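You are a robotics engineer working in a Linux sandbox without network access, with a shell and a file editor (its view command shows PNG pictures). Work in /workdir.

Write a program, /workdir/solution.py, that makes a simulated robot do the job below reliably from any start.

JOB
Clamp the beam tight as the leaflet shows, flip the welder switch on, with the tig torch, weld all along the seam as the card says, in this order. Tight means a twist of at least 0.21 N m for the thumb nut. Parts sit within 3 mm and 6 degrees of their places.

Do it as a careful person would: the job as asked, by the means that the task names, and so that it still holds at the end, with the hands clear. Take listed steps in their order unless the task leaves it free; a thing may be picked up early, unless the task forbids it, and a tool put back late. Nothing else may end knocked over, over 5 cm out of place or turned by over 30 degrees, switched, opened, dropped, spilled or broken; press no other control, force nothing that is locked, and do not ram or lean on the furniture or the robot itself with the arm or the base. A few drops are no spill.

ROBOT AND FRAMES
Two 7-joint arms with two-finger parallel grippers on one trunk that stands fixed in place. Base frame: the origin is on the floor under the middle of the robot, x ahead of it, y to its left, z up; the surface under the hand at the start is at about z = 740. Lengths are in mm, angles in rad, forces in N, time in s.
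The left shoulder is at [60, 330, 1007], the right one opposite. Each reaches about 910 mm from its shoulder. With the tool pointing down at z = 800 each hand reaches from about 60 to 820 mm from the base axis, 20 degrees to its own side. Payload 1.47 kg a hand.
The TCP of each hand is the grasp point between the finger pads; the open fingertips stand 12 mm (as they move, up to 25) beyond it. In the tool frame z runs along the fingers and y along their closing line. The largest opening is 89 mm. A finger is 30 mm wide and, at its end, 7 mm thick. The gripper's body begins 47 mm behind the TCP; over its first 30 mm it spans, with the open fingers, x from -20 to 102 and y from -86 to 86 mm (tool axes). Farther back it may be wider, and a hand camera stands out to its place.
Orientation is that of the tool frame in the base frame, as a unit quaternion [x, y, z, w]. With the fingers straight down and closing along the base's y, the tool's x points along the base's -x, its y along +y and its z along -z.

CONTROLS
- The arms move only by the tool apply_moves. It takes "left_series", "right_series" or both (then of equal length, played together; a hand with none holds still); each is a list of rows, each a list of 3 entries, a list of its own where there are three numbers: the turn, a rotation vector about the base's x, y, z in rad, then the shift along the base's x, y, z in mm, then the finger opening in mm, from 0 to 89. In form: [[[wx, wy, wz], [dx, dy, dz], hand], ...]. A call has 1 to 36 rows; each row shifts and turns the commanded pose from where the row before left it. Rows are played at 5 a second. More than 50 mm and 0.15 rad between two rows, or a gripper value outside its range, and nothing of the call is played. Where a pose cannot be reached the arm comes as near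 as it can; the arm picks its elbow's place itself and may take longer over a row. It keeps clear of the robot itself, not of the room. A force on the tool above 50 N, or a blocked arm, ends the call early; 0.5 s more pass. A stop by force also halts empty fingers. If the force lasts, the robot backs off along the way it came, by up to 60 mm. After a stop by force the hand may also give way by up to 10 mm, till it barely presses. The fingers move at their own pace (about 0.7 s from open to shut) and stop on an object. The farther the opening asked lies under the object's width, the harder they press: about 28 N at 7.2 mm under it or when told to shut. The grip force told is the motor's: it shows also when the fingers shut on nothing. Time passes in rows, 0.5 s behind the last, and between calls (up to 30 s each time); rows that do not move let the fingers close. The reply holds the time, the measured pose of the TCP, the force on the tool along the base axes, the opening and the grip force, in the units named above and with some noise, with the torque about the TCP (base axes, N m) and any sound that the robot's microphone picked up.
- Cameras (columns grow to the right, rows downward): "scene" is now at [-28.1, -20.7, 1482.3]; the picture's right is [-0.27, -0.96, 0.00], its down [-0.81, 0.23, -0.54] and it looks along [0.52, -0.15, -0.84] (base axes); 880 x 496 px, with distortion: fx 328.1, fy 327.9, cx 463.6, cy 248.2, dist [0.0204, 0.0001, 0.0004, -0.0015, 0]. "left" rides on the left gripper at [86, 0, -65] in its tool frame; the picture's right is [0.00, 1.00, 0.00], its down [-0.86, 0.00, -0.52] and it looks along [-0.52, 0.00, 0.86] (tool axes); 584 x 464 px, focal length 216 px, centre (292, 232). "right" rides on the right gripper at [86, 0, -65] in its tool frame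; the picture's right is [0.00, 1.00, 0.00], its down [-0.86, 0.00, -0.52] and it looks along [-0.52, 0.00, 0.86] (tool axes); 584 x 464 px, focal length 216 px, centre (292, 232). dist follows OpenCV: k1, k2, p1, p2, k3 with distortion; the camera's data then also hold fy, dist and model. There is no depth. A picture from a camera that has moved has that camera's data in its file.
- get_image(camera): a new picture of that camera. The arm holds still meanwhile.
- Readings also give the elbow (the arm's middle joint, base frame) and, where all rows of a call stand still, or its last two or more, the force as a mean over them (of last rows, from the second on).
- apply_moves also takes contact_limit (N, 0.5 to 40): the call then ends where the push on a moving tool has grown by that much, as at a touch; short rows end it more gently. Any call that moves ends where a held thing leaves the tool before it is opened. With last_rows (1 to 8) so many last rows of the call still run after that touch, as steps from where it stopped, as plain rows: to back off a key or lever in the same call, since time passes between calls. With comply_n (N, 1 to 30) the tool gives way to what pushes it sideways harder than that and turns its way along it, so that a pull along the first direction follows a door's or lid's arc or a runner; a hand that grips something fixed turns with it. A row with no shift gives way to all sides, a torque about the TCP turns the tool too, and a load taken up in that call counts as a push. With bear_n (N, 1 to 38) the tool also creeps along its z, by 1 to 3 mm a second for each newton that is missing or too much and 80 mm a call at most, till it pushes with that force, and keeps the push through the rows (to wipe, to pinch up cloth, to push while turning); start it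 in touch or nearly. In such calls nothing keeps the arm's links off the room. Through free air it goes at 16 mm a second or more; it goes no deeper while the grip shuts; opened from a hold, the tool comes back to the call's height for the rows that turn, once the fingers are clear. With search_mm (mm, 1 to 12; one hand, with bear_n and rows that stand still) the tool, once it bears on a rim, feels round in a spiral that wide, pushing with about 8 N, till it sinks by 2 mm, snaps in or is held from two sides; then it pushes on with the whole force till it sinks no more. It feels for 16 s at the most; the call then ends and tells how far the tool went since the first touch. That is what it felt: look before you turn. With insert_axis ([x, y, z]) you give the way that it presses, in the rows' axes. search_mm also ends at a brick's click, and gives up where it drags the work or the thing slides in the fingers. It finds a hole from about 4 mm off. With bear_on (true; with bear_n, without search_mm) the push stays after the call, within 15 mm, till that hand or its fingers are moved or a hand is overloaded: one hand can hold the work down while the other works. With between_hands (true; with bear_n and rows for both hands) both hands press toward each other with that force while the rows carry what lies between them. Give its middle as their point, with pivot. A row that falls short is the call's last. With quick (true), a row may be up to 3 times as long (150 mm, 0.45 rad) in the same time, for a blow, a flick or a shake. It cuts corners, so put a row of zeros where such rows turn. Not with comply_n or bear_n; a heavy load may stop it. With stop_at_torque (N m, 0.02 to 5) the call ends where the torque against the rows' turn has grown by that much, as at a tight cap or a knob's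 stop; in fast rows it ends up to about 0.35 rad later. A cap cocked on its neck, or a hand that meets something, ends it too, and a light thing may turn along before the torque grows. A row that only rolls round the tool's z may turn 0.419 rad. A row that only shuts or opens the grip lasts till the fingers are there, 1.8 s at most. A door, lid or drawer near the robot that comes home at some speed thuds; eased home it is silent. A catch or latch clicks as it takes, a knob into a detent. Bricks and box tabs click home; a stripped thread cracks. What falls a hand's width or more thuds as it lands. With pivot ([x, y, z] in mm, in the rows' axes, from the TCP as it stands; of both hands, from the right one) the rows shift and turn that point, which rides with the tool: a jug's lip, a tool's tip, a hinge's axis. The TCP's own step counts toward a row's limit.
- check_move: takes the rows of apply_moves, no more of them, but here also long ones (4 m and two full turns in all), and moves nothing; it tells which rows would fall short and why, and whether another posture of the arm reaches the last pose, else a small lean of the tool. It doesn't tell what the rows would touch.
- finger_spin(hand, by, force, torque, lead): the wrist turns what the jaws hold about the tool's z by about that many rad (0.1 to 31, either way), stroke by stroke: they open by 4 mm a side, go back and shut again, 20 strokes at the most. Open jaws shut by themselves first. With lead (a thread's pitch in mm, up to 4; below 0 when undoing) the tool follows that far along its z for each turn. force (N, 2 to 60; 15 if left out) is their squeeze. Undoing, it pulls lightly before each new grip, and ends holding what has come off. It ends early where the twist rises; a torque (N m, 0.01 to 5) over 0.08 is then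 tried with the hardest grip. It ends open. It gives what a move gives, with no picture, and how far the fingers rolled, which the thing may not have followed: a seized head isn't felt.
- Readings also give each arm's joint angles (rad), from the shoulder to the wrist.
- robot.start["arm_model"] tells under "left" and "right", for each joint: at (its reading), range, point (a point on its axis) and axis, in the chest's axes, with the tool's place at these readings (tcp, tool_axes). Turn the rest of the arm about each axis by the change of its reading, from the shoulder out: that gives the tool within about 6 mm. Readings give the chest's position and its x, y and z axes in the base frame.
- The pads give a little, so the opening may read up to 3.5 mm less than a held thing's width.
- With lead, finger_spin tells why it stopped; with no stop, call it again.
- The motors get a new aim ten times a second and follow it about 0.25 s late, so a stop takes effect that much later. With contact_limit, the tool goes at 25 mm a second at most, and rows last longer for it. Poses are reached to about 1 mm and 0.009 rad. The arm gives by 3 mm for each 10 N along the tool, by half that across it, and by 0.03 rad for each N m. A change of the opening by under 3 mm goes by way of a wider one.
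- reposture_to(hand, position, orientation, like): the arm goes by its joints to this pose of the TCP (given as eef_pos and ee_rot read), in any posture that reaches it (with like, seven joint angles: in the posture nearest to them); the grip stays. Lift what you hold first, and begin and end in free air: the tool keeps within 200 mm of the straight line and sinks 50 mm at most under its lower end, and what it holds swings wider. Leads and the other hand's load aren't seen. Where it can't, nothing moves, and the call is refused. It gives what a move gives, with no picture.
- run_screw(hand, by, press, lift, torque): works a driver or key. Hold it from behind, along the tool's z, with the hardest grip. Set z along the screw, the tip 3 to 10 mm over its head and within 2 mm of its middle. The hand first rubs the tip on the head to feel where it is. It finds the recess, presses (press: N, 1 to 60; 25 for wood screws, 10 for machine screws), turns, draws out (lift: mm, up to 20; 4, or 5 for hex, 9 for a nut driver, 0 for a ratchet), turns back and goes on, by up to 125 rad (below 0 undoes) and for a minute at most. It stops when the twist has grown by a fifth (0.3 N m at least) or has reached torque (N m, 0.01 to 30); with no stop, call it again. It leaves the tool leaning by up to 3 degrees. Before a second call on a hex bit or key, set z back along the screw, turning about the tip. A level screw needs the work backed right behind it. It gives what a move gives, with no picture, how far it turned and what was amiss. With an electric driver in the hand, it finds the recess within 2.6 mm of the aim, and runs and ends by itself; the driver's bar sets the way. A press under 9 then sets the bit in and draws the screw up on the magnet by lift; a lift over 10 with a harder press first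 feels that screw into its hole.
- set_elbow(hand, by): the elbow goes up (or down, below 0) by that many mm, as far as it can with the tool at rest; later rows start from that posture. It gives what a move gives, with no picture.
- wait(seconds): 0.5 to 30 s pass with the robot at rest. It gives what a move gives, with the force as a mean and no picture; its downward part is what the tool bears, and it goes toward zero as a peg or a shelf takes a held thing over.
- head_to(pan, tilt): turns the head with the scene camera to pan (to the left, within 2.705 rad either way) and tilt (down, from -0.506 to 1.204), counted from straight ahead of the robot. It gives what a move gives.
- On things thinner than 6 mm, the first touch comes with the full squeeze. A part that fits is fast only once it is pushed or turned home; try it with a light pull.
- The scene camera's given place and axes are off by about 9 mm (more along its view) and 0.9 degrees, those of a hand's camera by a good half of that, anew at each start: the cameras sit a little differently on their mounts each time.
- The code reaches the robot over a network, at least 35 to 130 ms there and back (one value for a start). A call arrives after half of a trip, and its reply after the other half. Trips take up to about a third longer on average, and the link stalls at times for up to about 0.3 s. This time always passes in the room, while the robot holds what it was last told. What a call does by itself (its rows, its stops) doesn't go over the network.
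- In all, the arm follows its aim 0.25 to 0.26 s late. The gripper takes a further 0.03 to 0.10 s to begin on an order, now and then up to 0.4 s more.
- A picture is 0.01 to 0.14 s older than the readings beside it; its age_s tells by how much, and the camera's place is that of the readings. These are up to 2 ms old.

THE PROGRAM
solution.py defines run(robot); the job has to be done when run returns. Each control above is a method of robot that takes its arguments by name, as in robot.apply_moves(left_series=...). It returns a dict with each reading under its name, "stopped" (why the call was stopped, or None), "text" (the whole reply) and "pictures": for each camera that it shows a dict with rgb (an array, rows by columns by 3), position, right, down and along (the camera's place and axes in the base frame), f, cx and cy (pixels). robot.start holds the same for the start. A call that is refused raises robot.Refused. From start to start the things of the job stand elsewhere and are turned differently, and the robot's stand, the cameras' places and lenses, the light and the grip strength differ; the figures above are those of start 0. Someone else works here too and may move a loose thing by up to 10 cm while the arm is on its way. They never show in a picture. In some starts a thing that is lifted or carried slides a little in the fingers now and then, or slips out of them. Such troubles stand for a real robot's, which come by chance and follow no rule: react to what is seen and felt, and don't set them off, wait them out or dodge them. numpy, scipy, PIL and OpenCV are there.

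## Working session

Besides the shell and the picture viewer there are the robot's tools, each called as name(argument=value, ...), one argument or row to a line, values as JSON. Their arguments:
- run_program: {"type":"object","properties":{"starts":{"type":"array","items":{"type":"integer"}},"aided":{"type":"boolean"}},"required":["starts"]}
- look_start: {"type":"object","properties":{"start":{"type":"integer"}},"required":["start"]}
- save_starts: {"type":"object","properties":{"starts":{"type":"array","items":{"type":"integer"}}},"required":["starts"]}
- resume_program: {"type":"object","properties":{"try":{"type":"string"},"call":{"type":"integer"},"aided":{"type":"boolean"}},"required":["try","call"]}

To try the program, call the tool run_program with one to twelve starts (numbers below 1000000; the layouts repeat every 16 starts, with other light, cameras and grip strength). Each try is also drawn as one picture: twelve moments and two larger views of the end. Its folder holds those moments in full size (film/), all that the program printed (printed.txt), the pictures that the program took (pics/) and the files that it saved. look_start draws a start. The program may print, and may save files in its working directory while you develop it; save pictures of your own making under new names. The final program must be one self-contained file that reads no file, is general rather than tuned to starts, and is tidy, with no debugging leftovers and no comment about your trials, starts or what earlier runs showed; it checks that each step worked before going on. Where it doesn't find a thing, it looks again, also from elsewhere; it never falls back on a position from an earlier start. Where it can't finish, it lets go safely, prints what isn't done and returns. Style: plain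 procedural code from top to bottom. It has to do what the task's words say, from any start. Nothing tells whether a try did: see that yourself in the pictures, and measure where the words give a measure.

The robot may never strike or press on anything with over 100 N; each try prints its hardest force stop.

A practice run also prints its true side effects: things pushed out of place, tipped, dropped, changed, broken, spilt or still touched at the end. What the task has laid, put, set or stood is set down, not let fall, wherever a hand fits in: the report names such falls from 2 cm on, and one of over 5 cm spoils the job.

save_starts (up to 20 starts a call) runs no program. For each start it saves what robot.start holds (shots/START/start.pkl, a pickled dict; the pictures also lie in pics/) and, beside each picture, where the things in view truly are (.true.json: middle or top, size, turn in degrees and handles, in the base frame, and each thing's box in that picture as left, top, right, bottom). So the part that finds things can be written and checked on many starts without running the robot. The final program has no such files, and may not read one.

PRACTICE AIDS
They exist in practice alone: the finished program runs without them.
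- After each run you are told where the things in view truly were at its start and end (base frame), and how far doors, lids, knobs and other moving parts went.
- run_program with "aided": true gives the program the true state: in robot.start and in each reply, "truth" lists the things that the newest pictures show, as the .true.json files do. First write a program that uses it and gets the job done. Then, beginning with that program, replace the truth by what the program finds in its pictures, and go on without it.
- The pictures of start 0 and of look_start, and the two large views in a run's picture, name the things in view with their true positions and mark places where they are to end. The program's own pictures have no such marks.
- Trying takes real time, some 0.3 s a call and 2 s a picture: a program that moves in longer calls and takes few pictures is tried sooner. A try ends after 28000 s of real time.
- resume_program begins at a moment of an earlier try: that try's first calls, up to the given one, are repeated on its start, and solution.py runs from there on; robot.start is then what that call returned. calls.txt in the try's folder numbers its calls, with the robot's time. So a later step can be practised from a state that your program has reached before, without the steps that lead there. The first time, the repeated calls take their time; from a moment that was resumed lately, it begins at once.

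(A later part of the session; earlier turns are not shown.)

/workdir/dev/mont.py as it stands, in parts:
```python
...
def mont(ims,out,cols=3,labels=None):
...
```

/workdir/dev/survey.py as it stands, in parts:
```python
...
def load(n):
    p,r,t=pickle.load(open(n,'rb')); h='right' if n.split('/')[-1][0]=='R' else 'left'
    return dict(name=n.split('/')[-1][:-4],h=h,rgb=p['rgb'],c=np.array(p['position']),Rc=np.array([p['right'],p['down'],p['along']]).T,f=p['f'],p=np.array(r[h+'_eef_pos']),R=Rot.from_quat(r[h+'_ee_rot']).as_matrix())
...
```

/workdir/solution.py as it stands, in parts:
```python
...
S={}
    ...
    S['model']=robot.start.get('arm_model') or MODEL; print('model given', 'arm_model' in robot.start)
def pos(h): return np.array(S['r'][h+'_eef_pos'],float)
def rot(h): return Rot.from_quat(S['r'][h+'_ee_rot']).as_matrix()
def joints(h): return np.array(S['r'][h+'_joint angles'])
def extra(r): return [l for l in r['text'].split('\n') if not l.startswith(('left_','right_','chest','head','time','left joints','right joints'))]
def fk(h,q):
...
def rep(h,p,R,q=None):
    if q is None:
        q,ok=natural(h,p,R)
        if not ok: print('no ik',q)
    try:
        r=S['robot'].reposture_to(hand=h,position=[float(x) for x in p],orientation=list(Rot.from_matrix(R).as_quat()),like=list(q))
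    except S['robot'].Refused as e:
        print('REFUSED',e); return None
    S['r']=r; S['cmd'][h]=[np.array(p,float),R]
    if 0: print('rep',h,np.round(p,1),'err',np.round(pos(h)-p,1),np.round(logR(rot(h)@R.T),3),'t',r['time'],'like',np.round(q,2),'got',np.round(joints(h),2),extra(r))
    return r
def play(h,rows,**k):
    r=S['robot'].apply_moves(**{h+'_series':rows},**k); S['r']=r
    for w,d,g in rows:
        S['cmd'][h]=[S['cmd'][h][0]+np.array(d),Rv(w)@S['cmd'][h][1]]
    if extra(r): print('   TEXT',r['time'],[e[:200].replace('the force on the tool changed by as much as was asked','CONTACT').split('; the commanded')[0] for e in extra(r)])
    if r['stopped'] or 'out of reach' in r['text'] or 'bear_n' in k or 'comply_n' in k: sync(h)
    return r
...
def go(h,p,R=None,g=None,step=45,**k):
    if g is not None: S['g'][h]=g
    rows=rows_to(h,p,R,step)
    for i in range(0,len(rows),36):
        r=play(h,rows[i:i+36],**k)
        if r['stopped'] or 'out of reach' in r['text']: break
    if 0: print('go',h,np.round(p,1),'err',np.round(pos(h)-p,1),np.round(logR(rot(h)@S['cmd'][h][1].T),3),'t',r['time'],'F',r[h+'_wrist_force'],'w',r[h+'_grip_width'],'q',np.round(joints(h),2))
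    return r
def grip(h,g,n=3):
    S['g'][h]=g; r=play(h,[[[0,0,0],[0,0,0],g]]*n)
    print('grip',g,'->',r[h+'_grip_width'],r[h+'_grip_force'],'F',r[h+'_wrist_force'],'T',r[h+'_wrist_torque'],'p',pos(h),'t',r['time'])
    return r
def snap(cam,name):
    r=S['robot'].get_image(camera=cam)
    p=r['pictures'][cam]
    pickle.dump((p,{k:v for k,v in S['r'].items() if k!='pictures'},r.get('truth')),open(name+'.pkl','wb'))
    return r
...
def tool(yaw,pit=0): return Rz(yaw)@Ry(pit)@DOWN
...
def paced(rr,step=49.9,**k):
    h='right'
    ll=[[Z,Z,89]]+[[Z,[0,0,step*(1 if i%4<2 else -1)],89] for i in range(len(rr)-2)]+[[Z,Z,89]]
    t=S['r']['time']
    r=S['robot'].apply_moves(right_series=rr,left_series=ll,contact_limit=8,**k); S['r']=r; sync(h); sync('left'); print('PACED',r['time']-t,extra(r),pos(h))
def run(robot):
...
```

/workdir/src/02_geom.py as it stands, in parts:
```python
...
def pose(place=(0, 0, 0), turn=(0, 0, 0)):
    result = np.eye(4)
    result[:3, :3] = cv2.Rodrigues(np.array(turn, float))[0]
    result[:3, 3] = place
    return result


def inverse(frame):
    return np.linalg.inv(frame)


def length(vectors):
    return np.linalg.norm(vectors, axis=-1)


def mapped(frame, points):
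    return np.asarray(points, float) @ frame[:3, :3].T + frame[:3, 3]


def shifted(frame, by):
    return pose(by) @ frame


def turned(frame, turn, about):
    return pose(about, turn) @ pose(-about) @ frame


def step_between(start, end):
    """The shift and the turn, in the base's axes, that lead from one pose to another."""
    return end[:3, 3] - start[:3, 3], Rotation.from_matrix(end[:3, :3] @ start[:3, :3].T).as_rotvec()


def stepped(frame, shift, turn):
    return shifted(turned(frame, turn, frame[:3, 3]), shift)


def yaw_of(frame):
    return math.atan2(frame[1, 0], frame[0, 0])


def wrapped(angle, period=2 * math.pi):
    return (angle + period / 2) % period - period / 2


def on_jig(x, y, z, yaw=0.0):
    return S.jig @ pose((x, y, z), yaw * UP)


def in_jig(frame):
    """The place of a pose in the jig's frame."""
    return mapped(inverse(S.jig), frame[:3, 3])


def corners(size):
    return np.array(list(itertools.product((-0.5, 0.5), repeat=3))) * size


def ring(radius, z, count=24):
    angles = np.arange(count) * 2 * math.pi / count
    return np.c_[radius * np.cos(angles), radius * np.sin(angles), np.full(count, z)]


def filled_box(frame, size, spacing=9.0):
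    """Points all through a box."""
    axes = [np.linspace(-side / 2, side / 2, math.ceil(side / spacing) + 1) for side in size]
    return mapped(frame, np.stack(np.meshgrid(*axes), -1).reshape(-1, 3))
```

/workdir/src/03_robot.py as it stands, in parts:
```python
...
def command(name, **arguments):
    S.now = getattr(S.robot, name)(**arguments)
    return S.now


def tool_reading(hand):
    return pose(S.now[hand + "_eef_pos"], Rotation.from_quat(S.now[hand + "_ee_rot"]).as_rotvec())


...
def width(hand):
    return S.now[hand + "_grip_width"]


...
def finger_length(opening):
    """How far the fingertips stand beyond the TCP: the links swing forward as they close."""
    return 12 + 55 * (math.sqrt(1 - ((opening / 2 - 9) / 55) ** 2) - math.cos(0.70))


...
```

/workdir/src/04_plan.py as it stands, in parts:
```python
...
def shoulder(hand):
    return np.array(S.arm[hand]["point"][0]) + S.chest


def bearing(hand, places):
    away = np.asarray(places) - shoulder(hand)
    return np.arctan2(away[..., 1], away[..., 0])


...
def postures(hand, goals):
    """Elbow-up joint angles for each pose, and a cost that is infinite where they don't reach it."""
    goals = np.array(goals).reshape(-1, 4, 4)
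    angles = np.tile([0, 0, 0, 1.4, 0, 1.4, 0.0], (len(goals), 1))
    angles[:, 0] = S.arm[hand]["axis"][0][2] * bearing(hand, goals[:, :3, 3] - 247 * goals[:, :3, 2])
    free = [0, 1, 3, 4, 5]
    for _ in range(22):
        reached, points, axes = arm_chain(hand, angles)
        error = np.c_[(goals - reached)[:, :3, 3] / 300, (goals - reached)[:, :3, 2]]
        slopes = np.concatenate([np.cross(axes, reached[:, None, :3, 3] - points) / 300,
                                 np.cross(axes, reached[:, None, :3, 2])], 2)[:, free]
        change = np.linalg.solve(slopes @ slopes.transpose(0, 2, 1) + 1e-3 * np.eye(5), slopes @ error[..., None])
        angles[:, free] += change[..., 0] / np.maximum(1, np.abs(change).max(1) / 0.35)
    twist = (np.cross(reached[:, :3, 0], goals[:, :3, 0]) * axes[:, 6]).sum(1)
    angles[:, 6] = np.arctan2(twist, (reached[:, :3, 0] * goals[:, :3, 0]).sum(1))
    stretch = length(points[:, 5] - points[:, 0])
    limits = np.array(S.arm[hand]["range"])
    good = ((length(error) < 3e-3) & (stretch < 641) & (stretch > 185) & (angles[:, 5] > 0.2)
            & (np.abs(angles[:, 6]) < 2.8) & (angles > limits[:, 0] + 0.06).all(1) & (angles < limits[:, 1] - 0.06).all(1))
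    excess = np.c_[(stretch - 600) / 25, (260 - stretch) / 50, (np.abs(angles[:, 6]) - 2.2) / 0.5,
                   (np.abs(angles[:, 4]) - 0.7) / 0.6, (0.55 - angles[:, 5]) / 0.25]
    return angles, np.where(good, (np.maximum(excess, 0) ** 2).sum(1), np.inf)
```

```bash
cd /workdir/src && sed -i 's/(stretch > 185)/(stretch > 175)/; s/(260 - stretch) \/ 50/(245 - stretch) \/ 50/; s/(0.55 - angles\[:, 5\]) \/ 0.25/(0.45 - angles[:, 5]) \/ 0.15/; s/np.tile(\[0, 0, 0, 1.4, 0, 1.4, 0.0\]/np.tile([0, 0.3, 0, 1.9, 0, 1.0, 0]/' 04_plan.py && cat >> 04_plan.py <<'E'


def hand_boxes(opening):
    """One half (y >= 0) of the gripper as boxes in the tool frame: low corners, high corners."""
    pad, tip = opening / 2, finger_length(opening)
    boxes = np.array([[-15, pad, tip - 25, 15, pad + 7, tip],
                      [-15, pad, tip - 38, 15, pad + 14, tip - 25],
                      [-18, pad, -47, 18, pad + 30, tip - 38],
                      [-20, 0, -77, 40, pad + 42, -47],
                      [40, 0, -77, 102, 30, -47],
                      [-42, 0, -250, 102, 66, -77]])
    return boxes[:, :3], boxes[:, 3:]


def obstacles(*ignored):
    """Points of everything on the bench but the given parts."""
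    others = [part for part in S.parts if not any(part is one for one in ignored)]
    return np.concatenate(list(S.fixtures.values()) + [filled_box(part.pose, SIZE[part.kind]) for part in others])


def gap_to_box(points, low, high):
    outside = np.maximum(low - points, points - high)
    return (length(np.maximum(outside, 0)) + np.minimum(outside.max(1), 0)).min(initial=99.0)


def clearance(goal, opening, points):
    """The least distance between the gripper at that pose and the points."""
    local = (points - goal[:3, 3]) @ goal[:3, :3]
    local[:, 1] = np.abs(local[:, 1])
    local = local[(local[:, 1] < 140) & (local[:, 2] < 80) & (np.abs(local[:, 0] - 30) < 125)]
    return min(gap_to_box(local, low, high) for low, high in zip(*hand_boxes(opening)))


def pose_costs(hand, goals, opening, points, room):
    """How awkward each pose is: for the arm, and for want of that much room round the gripper."""
    costs = postures(hand, goals)[1]
    for index in np.flatnonzero(np.isfinite(costs)):
        gap = clearance(goals[index], opening, points)
        costs[index] += 3 * max(0, 1 - gap / room) ** 2 + 4 * (gap < 0) if gap > -3 else np.inf
    return costs


def lean_and_heading(frame):
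    """A tool pose as its lean from straight down (a rotation vector) and its turn about the vertical."""
    axis = np.cross(-UP, frame[:3, 2])
    lean = axis * math.atan2(length(axis), -frame[2, 2]) / max(length(axis), 1e-9)
    return lean, yaw_of(pose(turn=-lean) @ frame @ FINGERS_DOWN)


def way_between(hand, start, end):
    """Poses from start to end that turn the hand the way round that its wrist allows."""
    (lean_a, heading_a), (lean_b, heading_b) = lean_and_heading(start), lean_and_heading(end)
    roll_sense = -np.dot(S.arm[hand]["axis"][6], S.arm[hand]["tool_axes"][2])
    rolls = postures(hand, [start, end])[0][:, 6]
    rolls[0] = joints(hand)[6] + wrapped(rolls[0] - joints(hand)[6])
    rough = bearing(hand, end[:3, 3]) - bearing(hand, start[:3, 3]) + roll_sense * (rolls[1] - rolls[0])
    spin = rough + wrapped(heading_b - heading_a - rough)
    shift = end[:3, 3] - start[:3, 3]
    count = max(1, math.ceil(length(shift) / 30), math.ceil((abs(spin) + length(lean_b - lean_a)) / 0.135))
    return [pose(start[:3, 3] + share * shift, lean_a + share * (lean_b - lean_a))
            @ pose(turn=(heading_a + share * spin) * UP) @ FINGERS_DOWN for share in np.arange(1, count + 1) / count]


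def raised(hand, frame, height):
    """The pose lifted to at least that height over the bench, and drawn in as far as the arm needs."""
    lifted = shifted(frame, max(0, S.jig[2, 3] + height - frame[2, 3]) * UP)
    angle = bearing(hand, frame[:3, 3])
    pulls = np.arange(0, 120, 8)
    options = [shifted(lifted, -pull * np.array([math.cos(angle), math.sin(angle), 0])) for pull in pulls]
    return options[np.argmin(postures(hand, options)[1] + pulls / 10)]


# ---------------------------------------------------------------- longer moves

def swing_to(hand, goal):
    """Go by the joints to a pose in free air, ending with the elbow up. True if the robot did."""
    try:
        command("reposture_to", hand=hand, position=goal[:3, 3].tolist(), like=postures(hand, goal)[0][0].tolist(),
                orientation=Rotation.from_matrix(goal[:3, :3]).as_quat().tolist())
    except S.robot.Refused:
        return False
    S.aim[hand] = tool(hand)
    return not S.now["stopped"]


def travel(hand, goal):
    """Take the empty hand to a pose over the bench. True if it got there."""
    park(OTHER[hand])
    high = 340 if S.parked[hand] else 190
    S.parked[hand] = False
    direct, points = way_between(hand, S.aim[hand], goal), obstacles()
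    if (len(direct) <= 12 and high < 300 and abs(joints(hand)[2]) < 0.6 and np.isfinite(postures(hand, direct)[1]).all()
            and min(clearance(frame, S.opening[hand], points) for frame in direct) > 15 and play(hand, direct)):
        return True
    play(hand, [raised(hand, S.aim[hand], high)])
    above = raised(hand, goal, high)
    arrived = swing_to(hand, above) or play(hand, way_between(hand, S.aim[hand], above))
    return arrived and play(hand, [goal])


def park(hand):
    """Take the empty hand up and out to its own side."""
    if S.parked[hand]:
        return
    play(hand, [raised(hand, S.aim[hand], 340)])
    angle = 1.2 * SIDE[hand]
    place = shoulder(hand) + [400 * math.cos(angle), 400 * math.sin(angle), 100]
    aside = pose(place, (angle + math.pi) * UP) @ FINGERS_DOWN
    if not (swing_to(hand, aside) or play(hand, way_between(hand, S.aim[hand], aside))):
        raise RuntimeError(f"the {hand} arm can't be taken aside")
    S.parked[hand] = True


def viewpoint(hand, target, distance, heading):
    """A pose the arm can take from which its camera has the target well in view, or None."""
    upright = pose(turn=heading * UP) @ FINGERS_DOWN
    eye = target - distance * np.array([0.26 * math.cos(heading), 0.26 * math.sin(heading), -0.966])
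    upright[:3, 3] = eye - upright[:3, :3] @ CAMERA_ON_TOOL[:3, 3]
    angle = bearing(hand, target)
    inward = np.array([math.sin(angle), -math.cos(angle), 0])
    changes = np.array(list(itertools.product(np.arange(-0.3, 0.8, 0.1), (0, -0.4, 0.4, -0.8, 0.8))))
    options = [turned(turned(upright, spin * UP, target), lean * inward, target) for lean, spin in changes]
    costs = pose_costs(hand, options, WIDE_OPEN, obstacles(), 45) + np.abs(changes) @ [2, 1]
    return options[costs.argmin()] if costs.min() < 6 else None
E
cat > 05_vision.py <<'E'
# ---------------------------------------------------------------- pictures

def make_view(camera, picture):
    """A picture as a pinhole view, with a mask of the pixels that the gripper leaves free."""
    rgb = np.asarray(picture["rgb"])
    focal, centre = float(picture["f"]), np.array([picture["cx"], picture["cy"]], float) - 0.5
    if "dist" in picture:
        ideal = np.array([[focal, 0, centre[0]], [0, focal, centre[1]], [0, 0, 1]])
        real = ideal + np.diag([0, picture["fy"] - focal, 0])
        rgb = cv2.undistort(rgb, real, np.array(picture["dist"], float), None, ideal)
    given = np.eye(4)
    given[:3] = np.array([picture[key] for key in ("right", "down", "along", "position")], float).T
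    view = SimpleNamespace(camera=camera, rgb=rgb.astype(np.float32), focal=focal, centre=centre, given=given,
                           free=np.ones(rgb.shape[:2], np.uint8))
    if camera in HANDS:
        view.tool = given @ inverse(CAMERA_ON_TOOL)
        for (low, high), side in itertools.product(list(zip(*hand_boxes(width(camera))))[:3], (-1, 1)):
            box = (corners(high - low) + (low + high) / 2) * [1, side, 1]
            box[box[:, 2] < -46, 2] = -75
            cv2.fillConvexPoly(view.free, cv2.convexHull(project(view, mapped(view.tool, box)).astype(np.int32)), 0)
        view.free[430:] = 0
    return view


def eye_of(view):
    return view.given @ S.mount[view.camera]


def project(view, points):
    eye = eye_of(view)
    local = (np.asarray(points, float) - eye[:3, 3]) @ eye[:3, :3]
    return local[..., :2] / np.maximum(local[..., 2:], 1) * view.focal + view.centre


def on_level(view, pixels, height):
    """Where the rays through the pixels meet the level that high over the bench."""
    eye = eye_of(view)
    rays = np.c_[(np.reshape(pixels, (-1, 2)) - view.centre) / view.focal, np.ones(len(pixels))] @ eye[:3, :3].T
    return eye[:3, 3] + rays * (S.jig[2, 3] + height - eye[2, 3]) / np.minimum(rays[:, 2:], -1e-3)


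def sampled(image, pixels):
    """The image's values at the pixels, and zero outside it."""
    where = [pixels[..., 1], pixels[..., 0]]
    if image.ndim == 2:
        return map_coordinates(image, where, order=1)
    return np.stack([map_coordinates(image[..., channel], where, order=1) for channel in range(3)], -1)


def look(hand):
    """Let the hand settle and take a picture with its camera."""
    command("wait", seconds=0.5)
    view = make_view(hand, S.robot.get_image(camera=hand)["pictures"][hand])
    S.aim[hand] = stepped(S.aim[hand], *step_between(tool(hand), view.tool))
    S.bias[hand] = step_between(tool_reading(hand), view.tool)
    return view


def look_at(hand, target, distance, heading):
    """A view of the target with the empty hand, or None where the arm can't get one."""
    goal = viewpoint(hand, target, distance, heading)
    S.opening[hand] = WIDE_OPEN
    return look(hand) if goal is not None and travel(hand, goal) else None


def tint(rgb, colour):
    """Above zero where the pixels have that colour."""
    red, green, blue = np.moveaxis(rgb, -1, 0)
    total = red + green + blue + 20
    if colour == "blue":
        return (blue - red) / total - 0.13
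    if colour == "green":
        return (green - np.maximum(red, blue)) / total - 0.07
    if colour == "red":
        return (red - 2 * green + blue).clip(None, red - green) / total - 0.13
    if colour == "yellow":
        return (np.minimum(red, green) - blue) / total - 0.2
    return (78 - rgb.mean(-1)) / 255


def blobs(mask, least):
    """The middles and areas of the mask's patches with at least that many pixels."""
    _, _, stats, middles = cv2.connectedComponentsWithStats(mask.astype(np.uint8))
    large = stats[1:, 4] >= least
    return middles[1:][large], stats[1:, 4][large]


def outline(view, shape, frame):
    """Points along the outline that a convex shape has in the view, with its outward normals there."""
    pixels = project(view, mapped(frame, shape))
    hull = cv2.convexHull(pixels.astype(np.float32), returnPoints=False)[:, 0]
    following = np.roll(hull, -1)
    sides = pixels[following] - pixels[hull]
    ends = np.cumsum(length(sides))
    along = np.arange(0.7, ends[-1], max(2.0, ends[-1] / 200))
    side = np.searchsorted(ends, along)
    share = ((ends[side] - along) / length(sides)[side])[:, None]
    normals = sides[side][:, ::-1] * [1, -1] / length(sides)[side, None]
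    return shape[hull[side]] * share + shape[following[side]] * (1 - share), normals


def edges_near(view, points, normals, frame, colour, span):
    """Where the colour ends, within a span of pixels across each outline point.

    Returns the points that have such an edge, their normals, the edges' pixels, and how many were in view.
    """
    across = np.arange(-span - 1.5, span + 1.51, 0.25)
    middles = project(view, mapped(frame, points))
    pixels = middles[:, None] + across[:, None] * normals[:, None]
    seen = sampled(view.free, pixels).all(1)
    profile = sampled(view.rgb, pixels)
    inside = tint(profile, colour) > 0
    slope = gaussian_filter1d(profile, 2, axis=1, order=1, mode="nearest")
    if colour == "dark":
        strength = slope.mean(-1).clip(0) / (profile.mean(-1) + 25) * 100
        ending = np.roll(tint(profile, colour) > -0.1, 5, 1)
    else:
        strength = length(slope * [0.55, 0.77, 0.33])
        ending = maximum_filter1d(np.roll(inside, 1, 1) & ~inside & (across > across[0]), 11, axis=1)
    usable = strength * ending * (np.abs(across) <= span)
    peak = usable.argmax(1)
    weights = strength ** 4 * (np.abs(across - across[peak, None]) <= 1.25) + 1e-12
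    offsets = weights @ across / weights.sum(1)
    found = seen & (usable.max(1) > 1.5)
    return points[found], normals[found], (middles + offsets[:, None] * normals)[found], seen.sum()


def edge_errors(view, edges, frame):
    """How far, in pixels, the edges lie outside the outline."""
    points, normals, pixels, _ = edges
    return ((pixels - project(view, mapped(frame, points))) * normals).sum(1)
E
cat > 06_jig.py <<'E'
# ---------------------------------------------------------------- the jig and the cameras

def match_locators(view):
    """The jig pose that puts most locators on blue patches of the view, and how many it does."""
    patches = on_level(view, blobs((tint(view.rgb, "blue") > 0) & view.free, 6)[0], 20)[:, :2]
    patches = patches[length(patches) < 1300]
    best, pattern = (0, S.jig), np.array(LOCATORS)[:, :2]
    for yaw in np.radians(np.arange(-90, 90, 1.5)) if len(patches) else ():
        spread = pattern @ pose(turn=yaw * UP)[:2, :2].T
        middles = (patches[:, None] - spread).reshape(-1, 2)
        misses = length(middles[:, None, None] + spread[:, None] - patches).min(2)
        scores = (1 - (misses / 16) ** 2).clip(0).sum(1)
        if scores.max() > best[0]:
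            best = scores.max(), pose([*middles[scores.argmax()], BENCH_HEIGHT], yaw * UP)
    return best


def find_jig():
    """Find the jig roughly, in the first pictures or else with the arms aside and the head turned."""
    views = [make_view(camera, picture) for camera, picture in S.now["pictures"].items()]
    score, jig = max((match_locators(view) for view in views), key=lambda match: match[0])
    for pan in (0, 0.5, -0.5):
        if score > 5.5:
            break
        park("left")
        park("right")
        command("head_to", pan=pan, tilt=0.95)
        score, jig = match_locators(make_view("scene", S.robot.get_image(camera="scene")["pictures"]["scene"]))
    if score <= 5.5:
        raise RuntimeError("the jig isn't in sight")
    set_jig(jig)


def set_jig(jig):
    S.jig = jig
    boxes = [((0, 0, PLATE_TOP), (144, 490, 0))] + [((x, y, 23), (2 * a - 2, 2 * b - 2, 3)) for x, y, a, b in LOCATORS]
    for side in (-1, 1):
        boxes += [((side * STUD_X, 0, 45), (7, 7, 40)), ((side * 62, 0, 31), (12, 37, 22))]
    S.fixtures["jig"] = np.concatenate([filled_box(on_jig(*middle), size) for middle, size in boxes])


def locator_shapes():
    levels = ((PLATE_TOP, 0), (22.3, 0), (25, 2.2))
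    return [np.array([(x + i * (a - chamfer), y + j * (b - chamfer), z) for z, chamfer in levels
                      for i in (-1, 1) for j in (-1, 1)]) for x, y, a, b in LOCATORS]


def fit_mount_and_jig(hand, views):
    """Fit the camera's seat on the hand and the jig's pose to the locators. Returns the error in pixels."""
    shapes, rough = locator_shapes(), S.jig
    spreads = np.array([8, 8, 8, 0.02, 0.02, 0.02, 30, 30, 0.5, 0.1, 2])

    def adopt(values):
        S.mount[hand] = pose(values[:3], values[3:6])
        return rough @ pose(values[6:9], values[9] * UP)

    def patch_errors(values, pairs):
        jig = adopt(values)
        return np.concatenate([project(view, mapped(jig, point)) - patch for view, point, patch in pairs] + [values / spreads])

    def outline_errors(values, found):
        jig = adopt(values)
        return np.concatenate([edge_errors(view, edges, jig) - values[10] for view, edges in found] + [values / spreads])

    values = np.zeros(11)
    for reach in (24, 10):
        jig, pairs = adopt(values), []
        for view in views:
            patches = blobs((tint(view.rgb, "blue") > 0) & view.free, 25)[0]
            for patch, place in zip(patches, on_level(view, patches, 19)):
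                point = min((shape.mean(0) for shape in shapes), key=lambda middle: length(mapped(jig, middle) - place))
                if length(mapped(jig, point) - place) < reach:
                    pairs.append((view, point, patch))
        if len(pairs) < 10:
            return math.inf
        values = least_squares(patch_errors, values, args=(pairs,), loss="soft_l1", x_scale=spreads).x
    for span in (3, 1.5):
        jig, found = adopt(values), []
        for view in views:
            points, normals = (np.concatenate(part) for part in zip(*(outline(view, shape, jig) for shape in shapes)))
            found.append((view, edges_near(view, points, normals, jig, "blue", span)))
        result = least_squares(outline_errors, values, args=(found,), loss="soft_l1", f_scale=0.3, x_scale=spreads)
        values = result.x
    set_jig(adopt(values))
    return np.median(np.abs(result.fun))


def calibrate(hand):
    """Look at this hand's end of the jig from all round, which fixes the jig's pose and the camera's seat."""
    views = []
    for rolls in ((-2.3, -0.8, 0.8, 2.3), (1.5, 0, -1.5)):
        target = on_jig(0, 150 * SIDE[hand], 20)[:3, 3]
        for roll, distance in zip(rolls, (300, 235, 300, 235)):
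            view = look_at(hand, target, distance, bearing(hand, target) + math.pi + roll)
            views += [view] if view else []
        if len(views) >= 3 and fit_mount_and_jig(hand, views) < 0.45:
            return views
    raise RuntimeError(f"the {hand} camera's pictures of the jig don't agree")
E
cat > 10_run.py <<'E'
# ---------------------------------------------------------------- the job

def begin(robot):
    S.robot, S.now = robot, robot.start
    S.arm, S.chest = robot.start["arm_model"], np.array(robot.start["chest position"], float)
    S.bias = {hand: (0 * UP, 0 * UP) for hand in HANDS}
    S.aim = {hand: tool(hand) for hand in HANDS}
    S.opening = dict.fromkeys(HANDS, WIDE_OPEN)
    S.parked = dict.fromkeys(HANDS, False)
    S.mount = dict.fromkeys(HANDS + ("scene",), np.eye(4))
    S.jig = pose(BENCH_HEIGHT * UP)
    S.parts = []
    S.fixtures = {hand: np.concatenate([ring(75, z) + shoulder(hand) for z in range(-260, 80, 20)]) for hand in HANDS}


def run(robot):
    begin(robot)
    find_jig()
    views = calibrate("right") + calibrate("left")
E
cd /workdir && cat > build.sh <<'E'
#!/bin/bash
# build.sh [tail files]: joins src/*.py (and any dev tails) into solution.py
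cd /workdir; python3 - "$@" <<'P'
import sys,glob
parts=[open(f).read().rstrip()+'\n' for f in sorted(glob.glob('src/[0-9]*.py'))+sys.argv[1:]]
open('solution.py','w').write('\n\n'.join(parts))
P
python3 -m py_compile solution.py && wc -l solution.py
E
chmod +x build.sh; cat > dev/log.py <<'E'
import pickle as _pk, time as _tm, traceback as _tb
np.set_printoptions(precision=2, suppress=True, linewidth=200)
D = SimpleNamespace(n=0, depth=0, truth=None, stack=[])
def _s(v):
    if isinstance(v, np.ndarray) and v.shape == (4, 4):
        w = Rotation.from_matrix(v[:3, :3]).as_euler('ZYX', degrees=True) if v[2, 2] > 0 else np.degrees(np.r_[lean_and_heading(v)[1], lean_and_heading(v)[0][:2]])
        return '<%.1f %.1f %.1f|%.1f %.1f %.1f>' % (*(in_jig(v) if abs(v[2, 3]) > 400 else v[:3, 3]), *w)
    if isinstance(v, np.ndarray): return str(v) if v.size < 12 else 'arr'
    if isinstance(v, (float, np.floating)): return '%.2f' % v
    if isinstance(v, SimpleNamespace):
        return 'V%s' % getattr(v, 'n', '') if hasattr(v, 'rgb') else '{' + ' '.join(_s(x) for k, x in vars(v).items() if k in ('kind', 'pose', 'hand', 'take', 'leave', 'cost', 'score')) + '}'
    if isinstance(v, (list, tuple)): return '[' + ' '.join(_s(x) for x in v[:9]) + (' ..]' if len(v) > 9 else ']')
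    return 'fn' if callable(v) else str(v)
def say(*a): print('%6.1f' % S.now['time'], ' ' * D.depth, *[_s(x) for x in a], flush=True)
def _trace(name):
    f = globals().get(name)
    if not f: return
    def g(*a, **k):
        D.depth += 1; D.stack.append(name); t = _tm.process_time()
        try: r = f(*a, **k)
        finally: D.depth -= 1; D.stack.pop()
        t = _tm.process_time() - t
        say(name, *a, '->', r, '(cpu %.1f)' % t if t > 1.5 else '')
        return r
    globals()[name] = g
_make_view = make_view
def make_view(camera, picture):
    v = _make_view(camera, picture); v.n = D.n; D.n += 1
    d = dict(vars(v)); d['rgb'] = cv2.imencode('.png', v.rgb.astype(np.uint8))[1]; d['free'] = None
    d.update(width=width(camera) if camera in HANDS else 0, truth=D.truth, jig=S.jig, mount=dict(S.mount), stack=list(D.stack), time=S.now['time'],
             parts=[{k: x for k, x in vars(p).items() if not isinstance(x, SimpleNamespace)} for p in S.parts])
    _pk.dump(d, open('v%03d.pkl' % v.n, 'wb'))
    return v
class _Spy:
    def __init__(s, r): s.r = r; s.start = r.start; s.Refused = r.Refused; D.truth = r.start.get('truth'); s.n = 0
    def __getattr__(s, name):
        def g(**k):
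            s.n += 1
            try: r = getattr(s.r, name)(**k)
            except s.Refused as e:
                say('REFUSED', name, str(e)[:200]); raise
            D.truth = r.get('truth', D.truth)
            if name != 'get_image':
                ex = [l.split('; the commanded')[0].replace('the force on the tool changed by as much as was asked', 'CONTACT')[:170] for l in r['text'].split('\n') if not l.startswith(('left_', 'right_', 'chest', 'head', 'time', 'left joints', 'right joints'))]
                h = k.get('hand') or ('left' if 'left_series' in k else 'right')
                if ex and name != 'check_move': print('%6.1f' % r['time'], ' ' * D.depth, '#%d' % s.n, ex, 'F', r[h + '_wrist_force'], 'T', r[h + '_wrist_torque'], 'w', r[h + '_grip_width'], 'at', np.array(r[h + '_eef_pos']) - S.jig[:3, 3], *(('q', np.array(r[h + '_joint angles'])) if 'CONTACT' not in str(ex) else ()), flush=True)
            return r
        return g
_run = run
def run(robot):
    t = _tm.time(); print('wall', _tm.strftime('%H:%M:%S'))
    for name in TRACE.split(): _trace(name)
    try: (globals().get('trial') or _run)(_Spy(robot))
    except Exception: print(_tb.format_exc())
    print('END robot time', S.now['time'], 'calls', S.robot.n, 'views', D.n, 'real', round(_tm.time() - t), 'wall', _tm.strftime('%H:%M:%S'))
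TRACE = 'find_jig fit_mount_and_jig look_at'
E
cat > dev/t1.py <<'E'
def trial(robot):
    begin(robot); find_jig(); say(S.jig[:3,3])
    calibrate('right'); say('JIG', S.jig[:3,3], yaw_of(S.jig)*1000, S.mount['right'])
    for t,d,hd in (((-100,-340,60),250,math.pi),((-130,-325,60),230,math.pi/2),((-65,-440,60),190,math.pi),((-150,-60,25),280,math.pi)):
        look_at('right',on_jig(*t)[:3,3],d,hd)
    calibrate('left'); say('JIG', S.jig[:3,3], yaw_of(S.jig)*1000, S.mount['left'])
    for t,d,hd in (((120,60,15),330,math.pi),((60,380,15),330,math.pi),((-130,380,15),330,math.pi),((-150,30,25),280,math.pi),((-150,100,25),280,-math.pi/2)):
        look_at('left',on_jig(*t)[:3,3],d,hd)
E
./build.sh dev/log.py dev/t1.py && cat > dev/lib.py <<'E'
import glob,pickle,json,time,sys
exec(''.join(open(f).read()+'\n\n' for f in sorted(glob.glob('/workdir/src/[0-9]*.py'))))
np.set_printoptions(precision=2,suppress=True,linewidth=200)
def start(s):
    st=pickle.load(open(f'/workdir/shots/{s}/start.pkl','rb')); begin(SimpleNamespace(start=st)); return st
def truths(s):
    T={}
    for f in glob.glob(f'/workdir/shots/{s}/pics/*.true.json'):
        d=json.load(open(f)); d=d if isinstance(d,list) else d.get('things',d)
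        for t in d: T[(t['name'],tuple(t['centre']))]=t
    return list(T.values())
KIND={'clamp strap':'strap','long box tube':'tube','run-off piece':'run-off piece','thumb nut':'nut'}
def tpose(t): return pose(t['centre'],np.radians(t['yaw']+(90 if t['name']=='clamp strap' else 0))*UP)
def rundir(r): return sorted(glob.glob(f'/workdir/runs/{int(r):03d}_*'))[0]
def loadv(r,n):
    d=pickle.load(open(f'{rundir(r)}/v{n:03d}.pkl','rb'))
    if not hasattr(S,'now'): start(int(rundir(r).split('start')[-1])%16)
    S.jig=d['jig']; S.mount=d['mount']; S.now=dict(S.now); S.now[d['camera']+'_grip_width']=d['width']
    g=d['given']; v=make_view(d['camera'],dict(rgb=cv2.imdecode(d['rgb'],1),f=d['focal'],cx=d['centre'][0]+.5,cy=d['centre'][1]+.5,right=g[:3,0],down=g[:3,1],along=g[:3,2],position=g[:3,3]))
    v.d=d; v.n=n; v.truth=d['truth']; return v
def nviews(r): return len(glob.glob(rundir(r)+'/v???.pkl'))
def show(ims,cols=3,labels=None,z=1,out='/workdir/v/a.png'):
    from mont import mont
    ims=[(i.rgb if hasattr(i,'rgb') else i).clip(0,255).astype(np.uint8) for i in ims]
    ims=[np.dstack([i]*3) if i.ndim==2 else i[...,::-1].copy() for i in ims]
    if z!=1: ims=[cv2.resize(i,None,fx=z,fy=z,interpolation=cv2.INTER_CUBIC if z>1 else cv2.INTER_AREA) for i in ims]
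    mont(ims,out,min(cols,len(ims)),labels)
E
cd dev && python3 - <<'E'
from lib import *
for s in list(range(32))+[44,60,76,92]:
    st=start(s); t=time.time()
    J=[t['centre'] for t in truths(s) if t['name']=='beam jig'][0]
    m=[match_locators(make_view(c,p)) for c,p in st['pictures'].items()]
    sc,j=max(m,key=lambda x:x[0]); set_jig(j); t=time.time()-t
    out=[]
    if s<16:
      for h in HANDS:
        tg=on_jig(0,150*SIDE[h],20)[:3,3]
        for roll,d in zip((-2.3,-.8,.8,2.3),(300,235,300,235)):
            g=viewpoint(h,tg,d,bearing(h,tg)+np.pi+roll); out.append('X' if g is None else '%d/%d'%(np.degrees(length(lean_and_heading(g)[0])),g[2,3]-740))
    print(s,np.array([x[0] for x in m]),j[:2,3]-J[:2],round(np.degrees(yaw_of(j)),1),round(t,1),*out)
st=start(6); vs=[make_view(c,p) for c,p in st['pictures'].items() if c!='scene']
for n in('Lst0_held','Lst0_hover'):
    p,r,t=pickle.load(open(f'../runs/004_start6/{n}.pkl','rb')); S.now=r; x=np.load('cal6.npy'); S.mount['left']=pose(x[:3],x[3:6]); vs.append(make_view('left',p))
show([v.rgb+(1-v.free[...,None])*[70,0,0] for v in vs[1:]])
E
```

```text
686 solution.py
0 [7.95 9.56 9.76] [-0.83 -5.1 ] 0.0 0.2 0/244 0/182 0/244 0/182 0/244 0/182 0/244 0/182
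1 [9.85 9.95 9.75] [ 2.79 -5.36] 0.0 0.2 0/244 0/182 0/244 0/182 0/244 0/182 0/244 0/182
2 [9.64 7.83 9.95] [ 0.31 -0.97] 0.0 0.1 0/244 0/182 0/244 0/182 0/244 0/182 0/244 0/182
3 [9.35 7.82 6.94] [-13.87  14.33] 0.0 0.1 0/244 0/182 0/244 0/182 5/244 0/182 5/243 5/182
4 [9.53 8.78 9.99] [2.89 6.92] 0.0 0.1 0/244 0/182 0/244 0/182 0/244 0/182 0/244 0/182
5 [9.73 5.42 9.81] [-2.41 -1.1 ] 0.0 0.2 0/244 0/182 0/244 0/182 0/244 0/182 0/244 0/182
6 [9.87 9.96 9.8 ] [1.02 0.81] 0.0 0.2 0/244 0/182 0/244 0/182 0/244 0/182 0/244 0/182
7 [9.11 8.03 9.92] [1.05 2.39] 0.0 0.2 0/244 0/182 0/244 0/182 0/244 0/182 0/244 0/182
8 [9.84 9.77 9.49] [14.74 -0.66] 0.0 0.2 0/244 0/182 0/244 0/182 0/244 0/182 0/244 0/182
9 [9.75 9.93 9.72] [-12.54   4.37] 0.0 0.2 0/244 0/182 0/244 0/182 0/244 0/182 0/244 0/182
10 [8.7  7.61 8.53] [-19.    -3.49] 0.0 0.2 0/244 0/182 0/244 0/182 0/244 0/182 0/244 0/182
11 [9.95 9.4  9.82] [-9.67 -9.54] 0.0 0.2 0/244 0/182 0/244 0/182 0/244 0/182 0/244 0/182
12 [5.57 6.08 5.67] [-2.9   0.17] 1.5 0.1 11/241 5/179 11/239 11/182 11/241 11/175 11/239 17/179
13 [9.86 9.32 9.5 ] [-13.89   2.77] 0.0 0.2 0/244 0/182 0/244 0/182 0/244 0/182 0/244 0/182
14 [9.84 9.37 9.78] [5.71 0.04] 0.0 0.2 0/244 0/182 0/244 0/182 0/244 0/182 0/244 0/182
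15 [9.87 9.81 8.6 ] [ 2.39 16.2 ] 0.0 0.1 0/244 0/182 0/244 0/182 0/244 0/182 0/244 0/182
16 [8.82 9.85 9.66] [ 3.5  -4.94] 0.0 0.2
17 [9.53 7.28 9.72] [ 1.67 -1.79] 0.0 0.1
18 [8.77 9.91 9.95] [-0.33  5.46] 0.0 0.2
19 [8.13 7.91 9.45] [-2.11  7.04] 0.0 0.1
20 [9.39 9.98 9.76] [-2.29  3.18] 0.0 0.1
21 [9.35 9.47 9.97] [-7.75  8.68] 0.0 0.2
22 [9.65 9.93 9.32] [-5.56  0.92] 0.0 0.2
23 [9.94 7.02 9.9 ] [-18.43  26.36] 0.0 0.1
24 [9.66 9.01 9.59] [-2.03 -6.35] 0.0 0.2
25 [9.6  9.8  8.89] [-0.39 -4.18] 0.0 0.2
26 [9.27 9.78 8.61] [ 2.53 -4.41] 0.0 0.2
27 [9.58 9.92 9.12] [ 0.98 -0.14] 0.0 0.1
28 [7.35 7.83 6.1 ] [-0.28  1.2 ] 0.0 0.1
29 [9.97 9.18 9.6 ] [ 1.8  -1.25] 0.0 0.2
30 [9.51 8.97 9.64] [0.57 7.17] 0.0 0.2
31 [9.18 8.31 5.5 ] [12.22 33.81] 0.0 0.2
44 [7.71 5.85 3.83] [1.98 7.54] 0.0 0.1
60 [6.84 7.84 4.96] [-6.8  -4.93] 1.5 0.1
76 [7.72 5.94 6.03] [-2.72 -0.57] 0.0 0.1
92 [8.36 6.19 6.73] [ 8.97 15.47] 0.0 0.1
```

View /workdir/v/a.png

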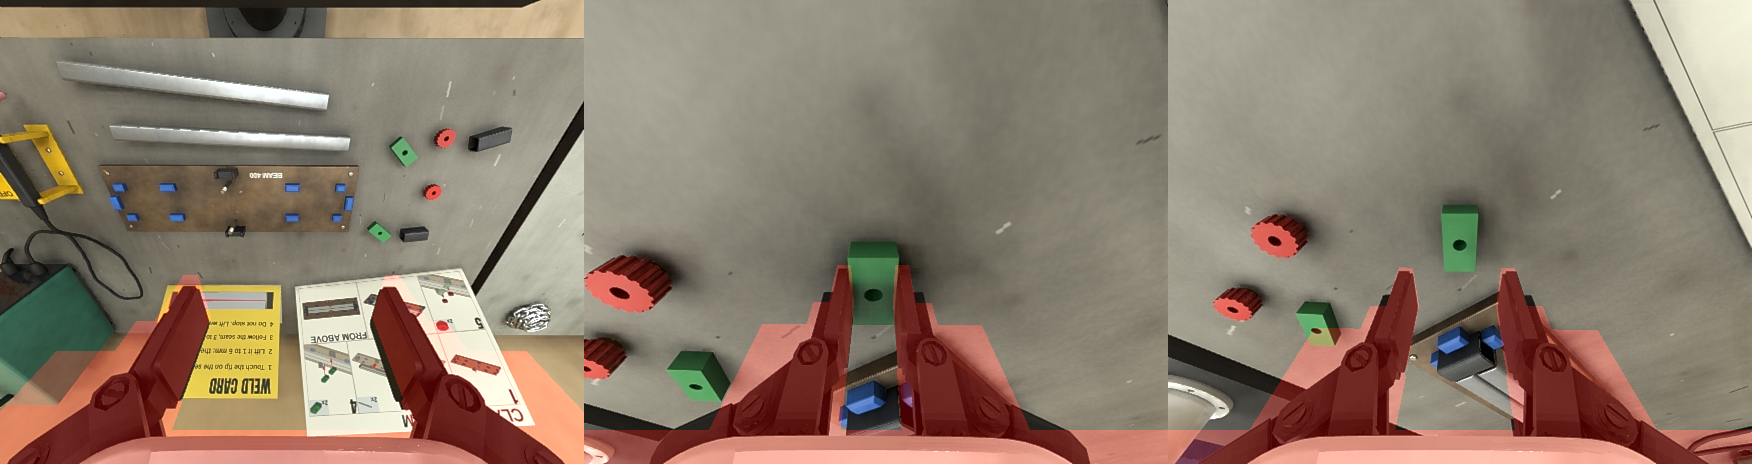

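```bash
cd /workdir && python3 - <<'E'
import re
def sub(f,a,b):
    s=open(f).read(); assert a in s,(f,a); open(f,'w').write(s.replace(a,b))
sub('src/04_plan.py','tip - 25','tip - 21')
sub('src/05_vision.py','''        view.tool = given @ inverse(CAMERA_ON_TOOL)
        for (low, high), side in itertools.product(list(zip(*hand_boxes(width(camera))))[:3], (-1, 1)):
            box = (corners(high - low) + (low + high) / 2) * [1, side, 1]
            box[box[:, 2] < -46, 2] = -75
            cv2.fillConvexPoly(view.free, cv2.convexHull(project(view, mapped(view.tool, box)).astype(np.int32)), 0)
        view.free[430:] = 0
    return view
''','''        view.tool, view.opening = given @ inverse(CAMERA_ON_TOOL), width(camera)
        mask_gripper(view)
    return view


def mask_gripper(view):
    view.free[:430], view.free[430:] = 1, 0
    for (low, high), side in itertools.product(list(zip(*hand_boxes(view.opening)))[:3], (-1, 1)):
        box = (corners(high - low) + (low + high) / 2) * [1, side, 1]
        box[box[:, 2] < -46, 2] = -75
        cv2.fillConvexPoly(view.free, cv2.convexHull(project(view, mapped(view.tool, box)).astype(np.int32)), 0)
''')
sub('src/06_jig.py','''    shapes, rough = locator_shapes(), S.jig
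''','''    shapes, rough = locator_shapes(), best_match(views)[1]
''')
sub('src/06_jig.py','''    views = [make_view(camera, picture) for camera, picture in S.now["pictures"].items()]
    score, jig = max((match_locators(view) for view in views), key=lambda match: match[0])
''','''    score, jig = best_match([make_view(camera, picture) for camera, picture in S.now["pictures"].items()])
''')
sub('src/06_jig.py','''def find_jig():''','''def best_match(views):
    return max((match_locators(view) for view in views), key=lambda match: match[0])


def find_jig():''')
sub('src/06_jig.py','''< 0.45:
            return views''','''< 0.45:
            for view in views:
                mask_gripper(view)
            return views''')
E
cat > dev/sub.py <<'E'
def sub(f,a,b,n=1):
    import glob
    if not f.endswith('.py'): f=glob.glob(f'/workdir/src/{f}*.py')[0]
    s=open(f).read(); assert a in s,('MISSING',f,a[:80]); assert n==0 or s.count(a)==n,('COUNT',s.count(a),a[:80]); open(f,'w').write(s.replace(a,b))
def put(f,name,text):
    import glob,re
    f=glob.glob(f'/workdir/src/{f}*.py')[0]; s=open(f).read()
    m=re.search(r'^def %s\(.*?(?=\n\n\n|\Z)'%name,s,re.S|re.M); assert m,name
    open(f,'w').write(s[:m.start()]+text.strip('\n')+(s[m.end():] or '\n') if text else s[:m.start()]+s[m.end():].lstrip('\n'))
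E
./build.sh dev/log.py dev/t1.py
```

```text
695 solution.py
```

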